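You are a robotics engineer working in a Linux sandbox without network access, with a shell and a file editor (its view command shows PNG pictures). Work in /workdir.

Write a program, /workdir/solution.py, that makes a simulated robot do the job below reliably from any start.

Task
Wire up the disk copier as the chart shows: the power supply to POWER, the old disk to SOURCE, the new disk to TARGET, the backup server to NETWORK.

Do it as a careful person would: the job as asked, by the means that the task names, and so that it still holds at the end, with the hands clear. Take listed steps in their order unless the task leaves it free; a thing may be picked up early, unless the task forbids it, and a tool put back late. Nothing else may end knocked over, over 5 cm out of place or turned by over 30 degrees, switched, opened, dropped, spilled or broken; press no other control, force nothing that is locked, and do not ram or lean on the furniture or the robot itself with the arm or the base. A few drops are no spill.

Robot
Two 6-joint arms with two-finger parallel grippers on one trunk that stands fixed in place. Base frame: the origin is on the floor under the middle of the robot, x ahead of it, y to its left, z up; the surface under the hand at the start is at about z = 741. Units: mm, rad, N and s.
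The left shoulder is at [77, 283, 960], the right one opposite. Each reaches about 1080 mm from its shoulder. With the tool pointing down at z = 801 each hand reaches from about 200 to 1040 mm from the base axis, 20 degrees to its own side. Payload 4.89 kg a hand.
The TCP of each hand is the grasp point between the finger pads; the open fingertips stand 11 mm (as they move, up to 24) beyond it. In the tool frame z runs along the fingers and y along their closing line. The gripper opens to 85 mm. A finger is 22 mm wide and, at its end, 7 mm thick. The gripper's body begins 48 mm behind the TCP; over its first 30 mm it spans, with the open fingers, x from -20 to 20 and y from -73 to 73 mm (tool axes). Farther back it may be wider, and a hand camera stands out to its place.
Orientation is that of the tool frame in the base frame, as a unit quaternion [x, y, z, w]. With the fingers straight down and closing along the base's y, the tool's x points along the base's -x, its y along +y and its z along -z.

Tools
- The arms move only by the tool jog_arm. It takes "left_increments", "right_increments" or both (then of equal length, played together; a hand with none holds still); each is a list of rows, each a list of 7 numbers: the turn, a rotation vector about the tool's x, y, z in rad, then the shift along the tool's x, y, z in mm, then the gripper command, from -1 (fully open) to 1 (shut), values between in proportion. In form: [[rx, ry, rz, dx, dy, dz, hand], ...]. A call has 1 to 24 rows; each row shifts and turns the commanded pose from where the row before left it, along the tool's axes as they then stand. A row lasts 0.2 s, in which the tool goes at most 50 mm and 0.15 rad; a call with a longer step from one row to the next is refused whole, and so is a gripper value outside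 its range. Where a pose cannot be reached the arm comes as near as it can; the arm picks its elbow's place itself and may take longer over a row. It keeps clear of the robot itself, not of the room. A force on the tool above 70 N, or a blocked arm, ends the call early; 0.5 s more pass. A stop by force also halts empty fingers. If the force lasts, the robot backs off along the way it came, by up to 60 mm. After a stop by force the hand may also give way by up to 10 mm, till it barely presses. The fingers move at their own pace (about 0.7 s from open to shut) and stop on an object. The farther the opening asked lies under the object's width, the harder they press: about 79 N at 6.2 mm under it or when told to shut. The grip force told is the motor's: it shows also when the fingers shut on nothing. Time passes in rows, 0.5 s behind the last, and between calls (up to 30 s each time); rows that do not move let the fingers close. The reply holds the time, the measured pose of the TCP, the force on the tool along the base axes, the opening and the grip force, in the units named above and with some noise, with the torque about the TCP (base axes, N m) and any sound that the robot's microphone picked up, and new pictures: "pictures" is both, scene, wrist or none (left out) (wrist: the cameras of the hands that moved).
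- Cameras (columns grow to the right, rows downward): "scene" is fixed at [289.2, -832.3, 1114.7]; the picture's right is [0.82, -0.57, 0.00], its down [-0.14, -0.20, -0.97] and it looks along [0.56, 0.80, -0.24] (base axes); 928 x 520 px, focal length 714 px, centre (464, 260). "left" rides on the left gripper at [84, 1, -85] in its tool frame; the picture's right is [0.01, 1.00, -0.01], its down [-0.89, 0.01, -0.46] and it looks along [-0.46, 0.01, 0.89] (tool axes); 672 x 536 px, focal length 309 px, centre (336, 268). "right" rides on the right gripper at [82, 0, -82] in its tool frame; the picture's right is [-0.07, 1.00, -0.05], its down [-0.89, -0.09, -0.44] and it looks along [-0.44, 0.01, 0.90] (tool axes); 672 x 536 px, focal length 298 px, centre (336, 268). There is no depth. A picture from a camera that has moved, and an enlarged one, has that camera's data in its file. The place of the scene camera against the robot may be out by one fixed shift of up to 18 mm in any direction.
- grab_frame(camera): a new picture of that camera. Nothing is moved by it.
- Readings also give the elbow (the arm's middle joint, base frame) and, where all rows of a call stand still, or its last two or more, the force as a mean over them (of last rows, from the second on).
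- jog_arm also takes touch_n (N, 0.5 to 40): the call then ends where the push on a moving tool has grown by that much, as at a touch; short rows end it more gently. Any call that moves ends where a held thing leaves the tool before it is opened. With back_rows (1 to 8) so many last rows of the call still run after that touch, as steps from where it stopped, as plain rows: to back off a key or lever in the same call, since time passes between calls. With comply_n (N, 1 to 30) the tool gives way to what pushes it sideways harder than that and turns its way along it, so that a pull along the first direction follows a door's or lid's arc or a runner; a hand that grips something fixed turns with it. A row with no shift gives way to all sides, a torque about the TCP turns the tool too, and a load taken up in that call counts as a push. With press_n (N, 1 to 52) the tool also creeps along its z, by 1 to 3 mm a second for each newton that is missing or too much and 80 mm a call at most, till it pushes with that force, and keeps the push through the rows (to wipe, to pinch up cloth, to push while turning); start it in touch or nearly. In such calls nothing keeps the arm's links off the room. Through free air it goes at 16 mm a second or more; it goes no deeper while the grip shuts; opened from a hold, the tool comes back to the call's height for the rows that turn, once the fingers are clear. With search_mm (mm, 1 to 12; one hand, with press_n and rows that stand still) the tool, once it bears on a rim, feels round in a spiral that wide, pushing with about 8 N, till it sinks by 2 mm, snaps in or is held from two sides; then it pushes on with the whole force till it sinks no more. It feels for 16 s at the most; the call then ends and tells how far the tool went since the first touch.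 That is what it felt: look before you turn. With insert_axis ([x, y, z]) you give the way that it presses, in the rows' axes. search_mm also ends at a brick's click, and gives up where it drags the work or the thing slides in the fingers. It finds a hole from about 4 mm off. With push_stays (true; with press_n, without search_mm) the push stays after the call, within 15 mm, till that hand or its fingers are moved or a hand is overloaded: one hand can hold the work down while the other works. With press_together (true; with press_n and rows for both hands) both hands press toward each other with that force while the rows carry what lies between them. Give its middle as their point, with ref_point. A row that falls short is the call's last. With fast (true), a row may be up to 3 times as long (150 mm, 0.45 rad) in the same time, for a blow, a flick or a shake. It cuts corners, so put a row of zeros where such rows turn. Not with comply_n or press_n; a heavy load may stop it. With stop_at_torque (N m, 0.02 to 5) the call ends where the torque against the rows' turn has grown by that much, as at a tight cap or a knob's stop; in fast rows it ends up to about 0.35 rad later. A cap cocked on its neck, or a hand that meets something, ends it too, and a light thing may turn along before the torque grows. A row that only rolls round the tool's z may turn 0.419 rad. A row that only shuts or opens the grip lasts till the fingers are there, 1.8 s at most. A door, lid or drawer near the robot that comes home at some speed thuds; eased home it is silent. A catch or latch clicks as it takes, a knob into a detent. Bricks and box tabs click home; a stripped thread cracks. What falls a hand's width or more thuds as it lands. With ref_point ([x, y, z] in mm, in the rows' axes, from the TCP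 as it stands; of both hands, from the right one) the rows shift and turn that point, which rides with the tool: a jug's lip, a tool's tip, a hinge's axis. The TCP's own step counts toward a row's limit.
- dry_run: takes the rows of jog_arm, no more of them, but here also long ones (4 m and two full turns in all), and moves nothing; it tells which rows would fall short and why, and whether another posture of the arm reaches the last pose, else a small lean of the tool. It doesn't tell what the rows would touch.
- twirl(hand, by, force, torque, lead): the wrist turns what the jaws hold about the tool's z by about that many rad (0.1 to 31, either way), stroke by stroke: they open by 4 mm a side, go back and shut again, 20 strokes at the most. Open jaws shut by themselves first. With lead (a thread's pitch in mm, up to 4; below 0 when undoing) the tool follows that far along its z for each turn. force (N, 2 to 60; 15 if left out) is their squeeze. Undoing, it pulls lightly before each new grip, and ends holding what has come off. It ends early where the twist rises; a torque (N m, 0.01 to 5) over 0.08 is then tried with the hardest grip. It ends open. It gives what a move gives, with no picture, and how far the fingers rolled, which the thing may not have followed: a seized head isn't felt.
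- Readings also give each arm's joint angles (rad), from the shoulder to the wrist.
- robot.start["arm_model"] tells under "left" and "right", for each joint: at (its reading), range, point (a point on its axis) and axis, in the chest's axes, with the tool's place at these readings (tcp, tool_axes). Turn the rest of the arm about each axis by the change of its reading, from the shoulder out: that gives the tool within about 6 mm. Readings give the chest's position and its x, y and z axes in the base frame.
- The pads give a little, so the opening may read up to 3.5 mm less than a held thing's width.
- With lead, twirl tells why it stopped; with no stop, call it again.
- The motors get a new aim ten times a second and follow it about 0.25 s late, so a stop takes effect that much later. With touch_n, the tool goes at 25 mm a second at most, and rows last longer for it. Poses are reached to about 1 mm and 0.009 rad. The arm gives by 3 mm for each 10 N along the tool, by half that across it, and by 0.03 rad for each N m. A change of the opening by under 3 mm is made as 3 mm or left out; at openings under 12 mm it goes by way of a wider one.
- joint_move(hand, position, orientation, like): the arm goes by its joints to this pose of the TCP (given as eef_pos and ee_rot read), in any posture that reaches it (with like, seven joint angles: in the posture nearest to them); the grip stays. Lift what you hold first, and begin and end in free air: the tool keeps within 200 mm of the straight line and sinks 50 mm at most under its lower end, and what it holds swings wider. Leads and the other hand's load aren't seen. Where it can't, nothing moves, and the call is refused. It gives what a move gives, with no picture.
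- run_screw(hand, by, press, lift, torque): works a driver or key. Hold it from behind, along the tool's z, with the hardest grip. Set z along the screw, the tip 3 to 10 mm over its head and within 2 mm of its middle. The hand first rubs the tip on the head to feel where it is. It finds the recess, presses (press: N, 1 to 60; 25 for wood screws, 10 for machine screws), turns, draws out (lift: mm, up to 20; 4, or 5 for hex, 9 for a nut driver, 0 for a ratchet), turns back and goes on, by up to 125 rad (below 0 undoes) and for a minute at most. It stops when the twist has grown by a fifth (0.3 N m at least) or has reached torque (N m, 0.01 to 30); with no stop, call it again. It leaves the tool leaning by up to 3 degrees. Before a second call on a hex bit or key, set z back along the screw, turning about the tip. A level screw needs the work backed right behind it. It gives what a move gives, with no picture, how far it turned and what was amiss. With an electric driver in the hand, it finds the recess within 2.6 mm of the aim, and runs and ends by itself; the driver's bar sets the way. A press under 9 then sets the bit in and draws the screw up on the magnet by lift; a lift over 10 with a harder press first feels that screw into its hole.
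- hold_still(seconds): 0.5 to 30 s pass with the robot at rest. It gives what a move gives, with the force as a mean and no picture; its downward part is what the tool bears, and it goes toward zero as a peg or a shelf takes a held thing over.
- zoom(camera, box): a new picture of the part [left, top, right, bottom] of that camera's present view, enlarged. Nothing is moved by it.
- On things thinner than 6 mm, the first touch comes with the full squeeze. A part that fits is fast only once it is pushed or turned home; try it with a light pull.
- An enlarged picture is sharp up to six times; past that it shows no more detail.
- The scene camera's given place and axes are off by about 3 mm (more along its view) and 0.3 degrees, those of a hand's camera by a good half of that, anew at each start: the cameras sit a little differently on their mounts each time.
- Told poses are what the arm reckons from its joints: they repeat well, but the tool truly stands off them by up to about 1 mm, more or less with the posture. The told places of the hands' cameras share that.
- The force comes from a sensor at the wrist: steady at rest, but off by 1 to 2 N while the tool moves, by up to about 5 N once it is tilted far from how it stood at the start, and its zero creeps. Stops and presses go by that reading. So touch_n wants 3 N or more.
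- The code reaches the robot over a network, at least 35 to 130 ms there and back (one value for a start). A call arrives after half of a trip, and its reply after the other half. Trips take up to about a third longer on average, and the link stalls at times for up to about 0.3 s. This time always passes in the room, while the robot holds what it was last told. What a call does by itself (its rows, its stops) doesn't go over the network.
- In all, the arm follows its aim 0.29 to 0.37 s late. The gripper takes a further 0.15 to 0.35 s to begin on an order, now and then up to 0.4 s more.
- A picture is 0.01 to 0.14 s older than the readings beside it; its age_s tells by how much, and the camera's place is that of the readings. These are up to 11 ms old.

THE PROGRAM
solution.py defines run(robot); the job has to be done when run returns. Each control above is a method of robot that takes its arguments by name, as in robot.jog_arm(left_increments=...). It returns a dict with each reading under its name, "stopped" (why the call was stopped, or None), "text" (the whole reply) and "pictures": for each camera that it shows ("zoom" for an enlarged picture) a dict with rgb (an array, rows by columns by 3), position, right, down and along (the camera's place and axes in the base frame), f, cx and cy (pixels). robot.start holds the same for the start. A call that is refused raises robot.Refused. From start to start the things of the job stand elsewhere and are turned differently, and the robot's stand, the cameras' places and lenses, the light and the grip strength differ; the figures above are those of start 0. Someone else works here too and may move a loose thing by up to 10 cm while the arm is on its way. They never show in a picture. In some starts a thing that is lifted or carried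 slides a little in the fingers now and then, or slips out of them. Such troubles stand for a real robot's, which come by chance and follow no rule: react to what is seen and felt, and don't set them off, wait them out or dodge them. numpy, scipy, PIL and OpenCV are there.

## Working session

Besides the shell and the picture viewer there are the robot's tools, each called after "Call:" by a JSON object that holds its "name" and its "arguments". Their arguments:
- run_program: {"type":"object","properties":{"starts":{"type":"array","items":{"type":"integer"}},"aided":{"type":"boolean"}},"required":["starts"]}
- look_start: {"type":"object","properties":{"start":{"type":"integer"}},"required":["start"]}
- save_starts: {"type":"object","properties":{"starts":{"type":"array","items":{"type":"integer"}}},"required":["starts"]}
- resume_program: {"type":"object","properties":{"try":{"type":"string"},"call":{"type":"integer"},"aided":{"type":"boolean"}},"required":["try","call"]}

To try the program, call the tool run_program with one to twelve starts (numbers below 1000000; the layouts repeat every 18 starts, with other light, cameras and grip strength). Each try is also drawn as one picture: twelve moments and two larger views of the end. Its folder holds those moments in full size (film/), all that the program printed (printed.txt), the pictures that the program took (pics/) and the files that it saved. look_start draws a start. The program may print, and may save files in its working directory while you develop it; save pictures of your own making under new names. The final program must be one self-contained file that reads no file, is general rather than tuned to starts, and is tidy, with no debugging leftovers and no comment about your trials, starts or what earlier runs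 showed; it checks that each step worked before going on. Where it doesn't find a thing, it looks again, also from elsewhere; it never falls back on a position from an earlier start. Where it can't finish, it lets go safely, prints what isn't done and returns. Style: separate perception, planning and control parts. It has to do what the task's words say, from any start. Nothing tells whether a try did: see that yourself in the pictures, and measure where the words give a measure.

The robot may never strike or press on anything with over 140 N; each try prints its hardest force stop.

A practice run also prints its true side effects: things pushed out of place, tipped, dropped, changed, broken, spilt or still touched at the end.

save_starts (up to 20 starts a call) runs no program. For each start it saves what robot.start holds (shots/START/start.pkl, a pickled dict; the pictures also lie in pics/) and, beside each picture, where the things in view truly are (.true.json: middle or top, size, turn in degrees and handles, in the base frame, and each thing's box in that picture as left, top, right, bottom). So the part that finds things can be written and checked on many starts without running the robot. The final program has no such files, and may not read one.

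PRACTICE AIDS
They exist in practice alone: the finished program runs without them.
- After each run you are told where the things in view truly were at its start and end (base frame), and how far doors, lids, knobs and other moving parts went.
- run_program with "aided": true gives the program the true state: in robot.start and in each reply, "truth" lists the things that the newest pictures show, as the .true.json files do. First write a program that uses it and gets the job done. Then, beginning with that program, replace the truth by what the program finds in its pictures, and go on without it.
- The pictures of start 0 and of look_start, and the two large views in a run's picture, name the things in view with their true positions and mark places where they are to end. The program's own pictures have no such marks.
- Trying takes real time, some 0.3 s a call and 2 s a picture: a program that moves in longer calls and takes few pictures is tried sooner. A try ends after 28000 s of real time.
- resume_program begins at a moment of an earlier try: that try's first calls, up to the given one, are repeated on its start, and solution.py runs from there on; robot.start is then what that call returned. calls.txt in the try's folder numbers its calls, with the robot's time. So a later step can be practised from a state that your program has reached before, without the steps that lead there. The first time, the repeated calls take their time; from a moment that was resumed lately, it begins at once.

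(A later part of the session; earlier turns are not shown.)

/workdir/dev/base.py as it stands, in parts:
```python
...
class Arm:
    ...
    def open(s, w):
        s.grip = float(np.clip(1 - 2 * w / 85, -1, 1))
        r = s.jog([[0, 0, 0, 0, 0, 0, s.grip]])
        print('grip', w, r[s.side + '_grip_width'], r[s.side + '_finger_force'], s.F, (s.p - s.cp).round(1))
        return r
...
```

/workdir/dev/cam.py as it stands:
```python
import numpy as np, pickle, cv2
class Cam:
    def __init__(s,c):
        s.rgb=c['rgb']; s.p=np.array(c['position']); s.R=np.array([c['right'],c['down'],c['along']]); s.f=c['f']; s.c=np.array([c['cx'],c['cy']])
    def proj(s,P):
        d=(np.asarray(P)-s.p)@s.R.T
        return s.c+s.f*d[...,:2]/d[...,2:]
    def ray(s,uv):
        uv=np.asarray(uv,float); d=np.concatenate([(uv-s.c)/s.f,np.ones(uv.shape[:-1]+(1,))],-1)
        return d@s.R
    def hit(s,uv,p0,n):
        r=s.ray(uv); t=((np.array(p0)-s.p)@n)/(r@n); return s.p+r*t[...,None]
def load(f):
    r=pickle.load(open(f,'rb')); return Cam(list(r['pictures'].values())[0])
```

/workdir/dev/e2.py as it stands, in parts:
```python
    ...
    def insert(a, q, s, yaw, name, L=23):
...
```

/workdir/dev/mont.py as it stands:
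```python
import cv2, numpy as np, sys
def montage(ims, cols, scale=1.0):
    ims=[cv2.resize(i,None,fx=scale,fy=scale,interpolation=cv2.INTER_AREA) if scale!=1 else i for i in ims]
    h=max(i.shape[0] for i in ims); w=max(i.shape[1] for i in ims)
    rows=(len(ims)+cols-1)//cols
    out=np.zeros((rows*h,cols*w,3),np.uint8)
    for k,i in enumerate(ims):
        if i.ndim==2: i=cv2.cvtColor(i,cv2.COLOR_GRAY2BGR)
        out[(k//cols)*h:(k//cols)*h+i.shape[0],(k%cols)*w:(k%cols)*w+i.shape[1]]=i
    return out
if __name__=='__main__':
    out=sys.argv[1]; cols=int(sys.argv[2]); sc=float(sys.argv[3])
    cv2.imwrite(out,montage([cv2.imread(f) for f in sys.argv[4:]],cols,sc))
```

Call:
{"name": "run_program", "arguments": {"starts": [1,2,3,7,8,9,10,13,14], "aided": true}}

```text
start 1: the program ran to its end; ended at 46 s after 47 calls; force stops 0; side effects: none; picture: runs/007_start1/film.png
truly, at the start (base frame, mm): black lead middle [887.0, 385.0, 735.0]; black plug middle [983.0, 473.0, 739.0], turned -66.0 degrees; black plug middle [963.0, 375.0, 739.0], turned -66.0 degrees; blue lead middle [892.0, 255.0, 735.0]; blue plug middle [991.0, 311.0, 738.0], turned -79.0 degrees; blue plug middle [947.0, 245.0, 738.0], turned -62.0 degrees; orange lead middle [678.0, -446.0, 735.0]; orange plug middle [728.0, -433.0, 738.0], turned -120.0 degrees; orange plug middle [781.0, -506.0, 738.0], turned -108.0 degrees; yellow lead middle [606.0, -584.0, 735.0]; yellow plug middle [649.0, -562.0, 739.0], turned -95.0 degrees; yellow plug middle [741.0, -561.0, 739.0], turned -76.0 degrees; backup server middle [842.0, -369.0, 785.0], turned -95.0 degrees; power supply middle [885.0, 164.0, 775.0], turned -99.0 degrees; old disk dock middle [882.0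, 51.0, 817.0], turned -95.0 degrees; new disk dock middle [852.0, -270.0, 817.0], turned -95.0 degrees
truly, at the end (base frame, mm): black lead middle [887.0, 385.0, 735.0]; black plug middle [983.0, 473.0, 739.0], turned -66.0 degrees; black plug middle [963.0, 375.0, 739.0], turned -66.0 degrees; blue lead middle [892.0, 255.0, 735.0]; blue plug middle [991.0, 311.0, 738.0], turned -79.0 degrees; blue plug middle [947.0, 245.0, 738.0], turned -62.0 degrees; orange lead middle [678.0, -446.0, 735.0]; orange plug middle [728.0, -433.0, 738.0], turned -120.0 degrees; orange plug middle [781.0, -506.0, 738.0], turned -108.0 degrees; yellow lead middle [606.0, -584.0, 735.0]; yellow plug middle [649.0, -562.0, 739.0], turned -95.0 degrees; yellow plug middle [741.0, -561.0, 739.0], turned -76.0 degrees; backup server middle [842.0, -369.0, 785.0], turned -95.0 degrees; new disk dock middle [852.0, -270.0, 817.0], turned -95.0 degrees

start 2: the program ran to its end; ended at 50 s after 47 calls; force stops 0; side effects: none; picture: runs/007_start2/film.png
truly, at the start (base frame, mm): black lead middle [923.0, 482.0, 743.0]; black plug middle [1029.0, 565.0, 746.0], turned -60.0 degrees; black plug middle [986.0, 480.0, 746.0], turned -60.0 degrees; blue lead middle [786.0, 462.0, 744.0]; blue plug middle [910.0, 463.0, 746.0], turned -100.0 degrees; blue plug middle [809.0, 405.0, 745.0], turned -113.0 degrees; orange lead middle [723.0, -311.0, 743.0]; orange plug middle [761.0, -285.0, 745.0], turned -94.0 degrees; orange plug middle [841.0, -329.0, 745.0], turned -105.0 degrees; yellow lead middle [933.0, -349.0, 743.0]; yellow plug middle [968.0, -312.0, 747.0], turned -71.0 degrees; yellow plug middle [1046.0, -276.0, 747.0], turned -47.0 degrees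; backup server middle [835.0, -216.0, 793.0], turned -99.0 degrees
truly, at the end (base frame, mm): black lead middle [923.0, 482.0, 743.0]; black plug middle [1029.0, 565.0, 746.0], turned -60.0 degrees; black plug middle [986.0, 480.0, 746.0], turned -60.0 degrees; blue lead middle [786.0, 462.0, 744.0]; blue plug middle [910.0, 463.0, 746.0], turned -100.0 degrees; blue plug middle [809.0, 405.0, 745.0], turned -113.0 degrees; orange lead middle [723.0, -311.0, 743.0]; orange plug middle [761.0, -285.0, 745.0], turned -94.0 degrees; orange plug middle [841.0, -329.0, 745.0], turned -105.0 degrees; yellow lead middle [933.0, -349.0, 743.0]; yellow plug middle [968.0, -312.0, 747.0], turned -71.0 degrees; yellow plug middle [1046.0, -276.0, 747.0], turned -47.0 degrees; backup server middle [847.0, -223.0, 793.0], turned -101.0 degrees; new disk dock middle [872.0, -107.0, 824.0], turned -89.0 degrees; power supply middle [819.0, 324.0, 783.0], turned -82.0 degrees

start 3: the program ran to its end; ended at 47 s after 47 calls; force stops 0; side effects: none; picture: runs/007_start3/film.png
truly, at the start (base frame, mm): black lead middle [1006.0, 581.0, 749.0]; black plug middle [1103.0, 481.0, 753.0], turned -143.0 degrees; black plug middle [989.0, 515.0, 753.0], turned -157.0 degrees; blue lead middle [821.0, 394.0, 749.0]; blue plug middle [939.0, 433.0, 752.0], turned -78.0 degrees; blue plug middle [860.0, 349.0, 752.0], turned -94.0 degrees; orange lead middle [816.0, -362.0, 749.0]; orange plug middle [856.0, -330.0, 752.0], turned -92.0 degrees; orange plug middle [934.0, -384.0, 752.0], turned -92.0 degrees; yellow lead middle [722.0, -391.0, 750.0]; yellow plug middle [810.0, -367.0, 754.0], turned -105.0 degrees; yellow plug middle [794.0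, -509.0, 753.0], turned -133.0 degrees; power supply middle [900.0, 283.0, 789.0], turned -96.0 degrees; old disk dock middle [889.0, 185.0, 831.0], turned -96.0 degrees; disk copier middle [870.0, 25.0, 794.0], turned -96.0 degrees
truly, at the end (base frame, mm): black lead middle [1006.0, 581.0, 749.0]; black plug middle [1103.0, 481.0, 753.0], turned -143.0 degrees; black plug middle [989.0, 515.0, 753.0], turned -157.0 degrees; blue lead middle [821.0, 394.0, 749.0]; blue plug middle [939.0, 433.0, 752.0], turned -78.0 degrees; blue plug middle [860.0, 349.0, 752.0], turned -94.0 degrees; orange lead middle [816.0, -362.0, 749.0]; orange plug middle [856.0, -330.0, 752.0], turned -92.0 degrees; orange plug middle [934.0, -384.0, 752.0], turned -92.0 degrees; yellow lead middle [722.0, -391.0, 750.0]; yellow plug middle [810.0, -367.0, 754.0], turned -105.0 degrees; yellow plug middle [794.0, -509.0, 753.0], turned -133.0 degrees; backup server middle [841.0, -234.0, 799.0], turned -96.0 degrees; new disk dock middle [852.0, -135.0, 831.0], turned -96.0 degrees

start 7: the program ran to its end; ended at 47 s after 47 calls; force stops 0; side effects: none; picture: runs/007_start7/film.png
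truly, at the start (base frame, mm): black lead middle [780.0, 469.0, 733.0]; black plug middle [919.0, 485.0, 736.0], turned -86.0 degrees; black plug middle [823.0, 430.0, 736.0], turned -94.0 degrees; blue lead middle [933.0, 373.0, 733.0]; blue plug middle [1057.0, 392.0, 735.0], turned -82.0 degrees; blue plug middle [963.0, 341.0, 735.0], turned -84.0 degrees; orange lead middle [929.0, -408.0, 734.0]; orange plug middle [949.0, -332.0, 735.0], turned -55.0 degrees; orange plug middle [1052.0, -426.0, 735.0], turned -80.0 degrees; yellow lead middle [916.0, -489.0, 733.0]; yellow plug middle [948.0, -416.0, 737.0], turned -73.0 degrees; yellow plug middle [1050.0, -565.0, 737.0], turned -121.0 degrees; old disk dock middle [908.0, 170.0, 814.0], turned -94.0 degrees
truly, at the end (base frame, mm): black lead middle [780.0, 469.0, 733.0]; black plug middle [919.0, 485.0, 736.0], turned -86.0 degrees; black plug middle [823.0, 430.0, 736.0], turned -94.0 degrees; blue lead middle [933.0, 373.0, 733.0]; blue plug middle [1057.0, 392.0, 735.0], turned -82.0 degrees; blue plug middle [963.0, 341.0, 735.0], turned -84.0 degrees; orange lead middle [929.0, -408.0, 734.0]; orange plug middle [949.0, -332.0, 735.0], turned -55.0 degrees; orange plug middle [1052.0, -426.0, 735.0], turned -80.0 degrees; yellow lead middle [916.0, -489.0, 733.0]; yellow plug middle [948.0, -416.0, 737.0], turned -73.0 degrees; yellow plug middle [1050.0, -565.0, 737.0], turned -121.0 degrees; backup server middle [861.0, -253.0, 783.0], turned -98.0 degrees; new disk dock middle [884.0, -151.0, 814.0], turned -94.0 degrees

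start 8: the program crashed; ended at 43 s after 42 calls; force stops 0; side effects: none; picture: runs/007_start8/film.png
truly, at the start (base frame, mm): black lead middle [888.0, 528.0, 747.0]; black plug middle [969.0, 431.0, 751.0], turned -162.0 degrees; black plug middle [892.0, 457.0, 751.0], turned -159.0 degrees; blue lead middle [935.0, 339.0, 747.0]; blue plug middle [1015.0, 257.0, 750.0], turned -152.0 degrees; blue plug middle [949.0, 290.0, 750.0], turned -129.0 degrees; orange lead middle [649.0, -360.0, 747.0]; orange plug middle [694.0, -369.0, 750.0], turned -111.0 degrees; orange plug middle [755.0, -394.0, 750.0], turned -86.0 degrees; yellow lead middle [885.0, -466.0, 747.0]; yellow plug middle [933.0, -433.0, 751.0], turned -102.0 degrees; yellow plug middle [1020.0, -508.0, 751.0], turned -104.0 degrees; backup server middle [694.0, -202.0, 797.0], turned -102.0 degrees; new disk dock middle [844.0, -217.0, 829.0], turned -92.0 degrees; old disk dock middle [855.0, 105.0, 829.0], turned -92.0 degrees; power supply middle [858.0, 209.0, 787.0], turned -94.0 degrees
truly, at the end (base frame, mm): black lead middle [888.0, 528.0, 747.0]; black plug middle [969.0, 431.0, 751.0], turned -162.0 degrees; black plug middle [892.0, 457.0, 751.0], turned -159.0 degrees; blue lead middle [935.0, 339.0, 747.0]; blue plug middle [1015.0, 257.0, 750.0], turned -152.0 degrees; blue plug middle [949.0, 290.0, 750.0], turned -129.0 degrees; orange lead middle [649.0, -360.0, 747.0]; orange plug middle [694.0, -369.0, 750.0], turned -111.0 degrees; orange plug middle [755.0, -394.0, 750.0], turned -86.0 degrees; yellow lead middle [885.0, -466.0, 747.0]; yellow plug middle [933.0, -433.0, 751.0], turned -102.0 degrees; yellow plug middle [1020.0,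 -508.0, 751.0], turned -104.0 degrees; backup server middle [694.0, -202.0, 797.0], turned -102.0 degrees; new disk dock middle [844.0, -217.0, 829.0], turned -92.0 degrees
Traceback (most recent call last):
  File "solution.py", line 103, in run
    a.zoom(f'plug_{a.side}{k}', x['centre'])
    ~~~~~~^^^^^^^^^^^^^^^^^^^^^^^^^^^^^^^^^^
  File "solution.py", line 66, in zoom
    z = s.robot.zoom(camera=s.side, box=[int(u - half), int(v - half * .8), int(u + half), int(v + half * .8)])
Refused: 674 is not a number from 0 to 672

start 9: the program ran to its end; ended at 48 s after 47 calls; force stops 0; side effects: none; picture: runs/007_start9/film.png
truly, at the start (base frame, mm): black lead middle [909.0, 373.0, 745.0]; black plug middle [1040.0, 335.0, 748.0], turned -109.0 degrees; black plug middle [926.0, 299.0, 748.0], turned -131.0 degrees; blue lead middle [731.0, 443.0, 745.0]; blue plug middle [798.0, 345.0, 747.0], turned -154.0 degrees; blue plug middle [716.0, 388.0, 747.0], turned -168.0 degrees; orange lead middle [702.0, -345.0, 745.0]; orange plug middle [727.0, -309.0, 747.0], turned -69.0 degrees; orange plug middle [819.0, -314.0, 747.0], turned -70.0 degrees; yellow lead middle [785.0, -410.0, 745.0]; yellow plug middle [844.0, -387.0, 749.0], turned -123.0 degrees; yellow plug middle [903.0, -487.0, 749.0], turned -119.0 degrees; power supply middle [819.0, 280.0, 785.0], turned -69.0 degrees; old disk dock middle [836.0, 167.0, 826.0], turned -86.0 degrees; new disk dock middle [861.0, -154.0, 826.0], turned -86.0 degrees; backup server middle [868.0, -253.0, 795.0], turned -86.0 degrees
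truly, at the end (base frame, mm): black lead middle [909.0, 373.0, 745.0]; black plug middle [1040.0, 335.0, 748.0], turned -109.0 degrees; black plug middle [926.0, 299.0, 748.0], turned -131.0 degrees; blue lead middle [731.0, 443.0, 745.0]; blue plug middle [798.0, 345.0, 747.0], turned -154.0 degrees; blue plug middle [716.0, 388.0, 747.0], turned -168.0 degrees; orange lead middle [702.0, -345.0, 745.0]; orange plug middle [727.0, -309.0, 747.0], turned -69.0 degrees; orange plug middle [819.0, -314.0, 747.0], turned -70.0 degrees; yellow lead middle [785.0, -410.0, 745.0]; yellow plug middle [844.0, -387.0, 749.0], turned -123.0 degrees; yellow plug middle [903.0, -487.0, 749.0], turned -119.0 degrees; backup server middle [868.0, -253.0, 795.0], turned -86.0 degrees; new disk dock middle [861.0, -154.0, 826.0], turned -86.0 degrees

start 10: the program ran to its end; ended at 49 s after 47 calls; force stops 0; side effects: none; picture: runs/007_start10/film.png
truly, at the start (base frame, mm): black lead middle [964.0, 472.0, 752.0]; black plug middle [1100.0, 513.0, 755.0], turned -85.0 degrees; black plug middle [1003.0, 394.0, 755.0], turned -115.0 degrees; blue lead middle [812.0, 478.0, 752.0]; blue plug middle [895.0, 391.0, 754.0], turned -153.0 degrees; blue plug middle [808.0, 429.0, 754.0], turned -139.0 degrees; orange lead middle [833.0, -402.0, 752.0]; orange plug middle [809.0, -305.0, 754.0], turned -26.0 degrees; orange plug middle [966.0, -431.0, 754.0], turned -96.0 degrees; yellow lead middle [636.0, -466.0, 752.0]; yellow plug middle [691.0, -460.0, 757.0], turned -92.0 degrees; yellow plug middle [748.0, -423.0, 756.0], turned -40.0 degrees; power supply middle [884.0, 277.0, 792.0], turned -97.0 degrees; backup server middle [824.0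, -240.0, 802.0], turned -97.0 degrees
truly, at the end (base frame, mm): black lead middle [964.0, 472.0, 752.0]; black plug middle [1100.0, 513.0, 755.0], turned -85.0 degrees; black plug middle [1003.0, 394.0, 755.0], turned -115.0 degrees; blue lead middle [812.0, 478.0, 752.0]; blue plug middle [895.0, 391.0, 754.0], turned -153.0 degrees; blue plug middle [808.0, 429.0, 754.0], turned -139.0 degrees; orange lead middle [833.0, -402.0, 752.0]; orange plug middle [809.0, -305.0, 754.0], turned -26.0 degrees; orange plug middle [966.0, -431.0, 754.0], turned -96.0 degrees; yellow lead middle [636.0, -466.0, 752.0]; yellow plug middle [691.0, -460.0, 757.0], turned -92.0 degrees; yellow plug middle [748.0, -423.0, 756.0], turned -40.0 degrees; backup server middle [824.0, -240.0, 802.0], turned -97.0 degrees; new disk dock middle [835.0, -141.0, 833.0], turned -97.0 degrees

start 13: the program ran to its end; ended at 46 s after 47 calls; force stops 0; side effects: none; picture: runs/007_start13/film.png
truly, at the start (base frame, mm): black lead middle [715.0, 356.0, 744.0]; black plug middle [817.0, 430.0, 747.0], turned -80.0 degrees; black plug middle [786.0, 346.0, 746.0], turned -53.0 degrees; blue lead middle [813.0, 422.0, 743.0]; blue plug middle [933.0, 426.0, 745.0], turned -97.0 degrees; blue plug middle [848.0, 384.0, 745.0], turned -97.0 degrees; orange lead middle [893.0, -369.0, 743.0]; orange plug middle [929.0, -385.0, 745.0], turned -112.0 degrees; orange plug middle [1003.0, -383.0, 745.0], turned -129.0 degrees; yellow lead middle [826.0, -563.0, 743.0]; yellow plug middle [823.0, -501.0, 746.0], turned -59.0 degrees; yellow plug middle [962.0, -508.0, 746.0], turned -63.0 degrees; backup server middle [888.0, -272.0, 793.0], turned -87.0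 degrees; new disk dock middle [886.0, -160.0, 824.0], turned -84.0 degrees; power supply middle [818.0, 271.0, 783.0], turned -72.0 degrees
truly, at the end (base frame, mm): black lead middle [715.0, 356.0, 744.0]; black plug middle [817.0, 430.0, 747.0], turned -80.0 degrees; black plug middle [786.0, 346.0, 746.0], turned -53.0 degrees; blue lead middle [813.0, 422.0, 743.0]; blue plug middle [933.0, 426.0, 745.0], turned -97.0 degrees; blue plug middle [848.0, 384.0, 745.0], turned -97.0 degrees; orange lead middle [893.0, -369.0, 743.0]; orange plug middle [929.0, -385.0, 745.0], turned -112.0 degrees; orange plug middle [1003.0, -383.0, 745.0], turned -129.0 degrees; yellow lead middle [826.0, -563.0, 743.0]; yellow plug middle [823.0, -501.0, 746.0], turned -59.0 degrees; yellow plug middle [962.0, -508.0, 746.0], turned -63.0 degrees; backup server middle [888.0, -272.0, 793.0], turned -87.0 degrees; new disk dock middle [886.0, -160.0, 824.0], turned -84.0 degrees

start 14: the program ran to its end; ended at 50 s after 47 calls; force stops 0; side effects: none; picture: runs/007_start14/film.png
truly, at the start (base frame, mm): black lead middle [709.0, 567.0, 747.0]; black plug middle [803.0, 476.0, 751.0], turned -140.0 degrees; black plug middle [737.0, 518.0, 751.0], turned -126.0 degrees; blue lead middle [836.0, 344.0, 747.0]; blue plug middle [938.0, 298.0, 750.0], turned -98.0 degrees; blue plug middle [878.0, 348.0, 750.0], turned -73.0 degrees; orange lead middle [873.0, -433.0, 747.0]; orange plug middle [893.0, -412.0, 750.0], turned -51.0 degrees; orange plug middle [988.0, -402.0, 750.0], turned -51.0 degrees; yellow lead middle [812.0, -547.0, 747.0]; yellow plug middle [848.0, -499.0, 751.0], turned -63.0 degrees; yellow plug middle [917.0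, -469.0, 751.0], turned -40.0 degrees; power supply middle [830.0, 235.0, 787.0], turned -73.0 degrees; old disk dock middle [865.0, 122.0, 829.0], turned -85.0 degrees; backup server middle [889.0, -301.0, 797.0], turned -88.0 degrees; new disk dock middle [894.0, -198.0, 829.0], turned -85.0 degrees
truly, at the end (base frame, mm): black lead middle [709.0, 567.0, 747.0]; black plug middle [803.0, 476.0, 751.0], turned -140.0 degrees; black plug middle [737.0, 518.0, 751.0], turned -126.0 degrees; blue lead middle [836.0, 344.0, 747.0]; blue plug middle [938.0, 298.0, 750.0], turned -98.0 degrees; blue plug middle [878.0, 348.0, 750.0], turned -73.0 degrees; orange lead middle [873.0, -433.0, 747.0]; orange plug middle [893.0, -412.0, 750.0], turned -51.0 degrees; orange plug middle [988.0, -402.0, 750.0], turned -51.0 degrees; yellow lead middle [812.0, -547.0, 747.0]; yellow plug middle [848.0, -499.0, 751.0], turned -63.0 degrees; yellow plug middle [917.0, -469.0, 751.0], turned -40.0 degrees; backup server middle [889.0, -301.0, 797.0], turned -88.0 degrees; new disk dock middle [894.0, -198.0, 829.0], turned -85.0 degrees
```

```bash
cd /workdir
grep -v '^grip' runs/007_start2/printed.txt | head; python3 - <<'E'
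import sys,os; sys.path.insert(0,'dev')
from cam import *
from mont import montage
for n in ['row_right','chart']+[f'cal_right{k}' for k in range(5)]+['survey_right']:
    r=pickle.load(open(f'runs/007_start2/{n}.pkl','rb')); print(n,[t['centre'] for t in r['truth'] if 'backup' in t['name']], r['state']['right_contact_force'], r['state']['right_eef_pos'])
ims=[]
for s in (1,2,3,7,8,9,10,13,14):
    for side in ('left','right'):
        ims.append(load(f'runs/007_start{s}/surveyz_{side}.pkl').rgb[::-1,::-1,::-1].copy())
cv2.imwrite('view/a.png',montage(ims,6,0.48))
ims=[load(f'runs/007_start{s}/{n}.pkl').rgb[::-1,::-1,::-1].copy() for s in (1,9) for n in ('row_left','row_right','chart','survey_left')]
cv2.imwrite('view/b.png',montage(ims,4,0.7))
E
```

```text
row_right [[835.0, -216.0, 793.0]] [-0.9, 0.9, -0.1] [560.1, -199.5, 1000.2]
chart [] [-0.3, -0.2, 0.6] [480.3, -429.4, 1050.2]
cal_right0 [[835.0, -216.0, 793.0]] [-0.7, 0.7, 0.2] [759.6, -106.9, 835.4]
cal_right1 [[847.0, -223.0, 793.0]] [-1.8, 1.9, 0.9] [752.9, -154.8, 846.2]
cal_right2 [[847.0, -223.0, 793.0]] [-0.8, 0.3, 0.5] [751.1, -58.6, 845.9]
cal_right3 [[847.0, -223.0, 793.0]] [-1.7, 1.2, 0.0] [739.8, -107.7, 830.8]
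cal_right4 [[847.0, -223.0, 793.0]] [-0.1, 0.3, 0.1] [754.5, -107.4, 885.4]
survey_right [[847.0, -223.0, 793.0]] [-0.5, 0.6, 0.4] [768.2, -346.2, 1080.1]
```

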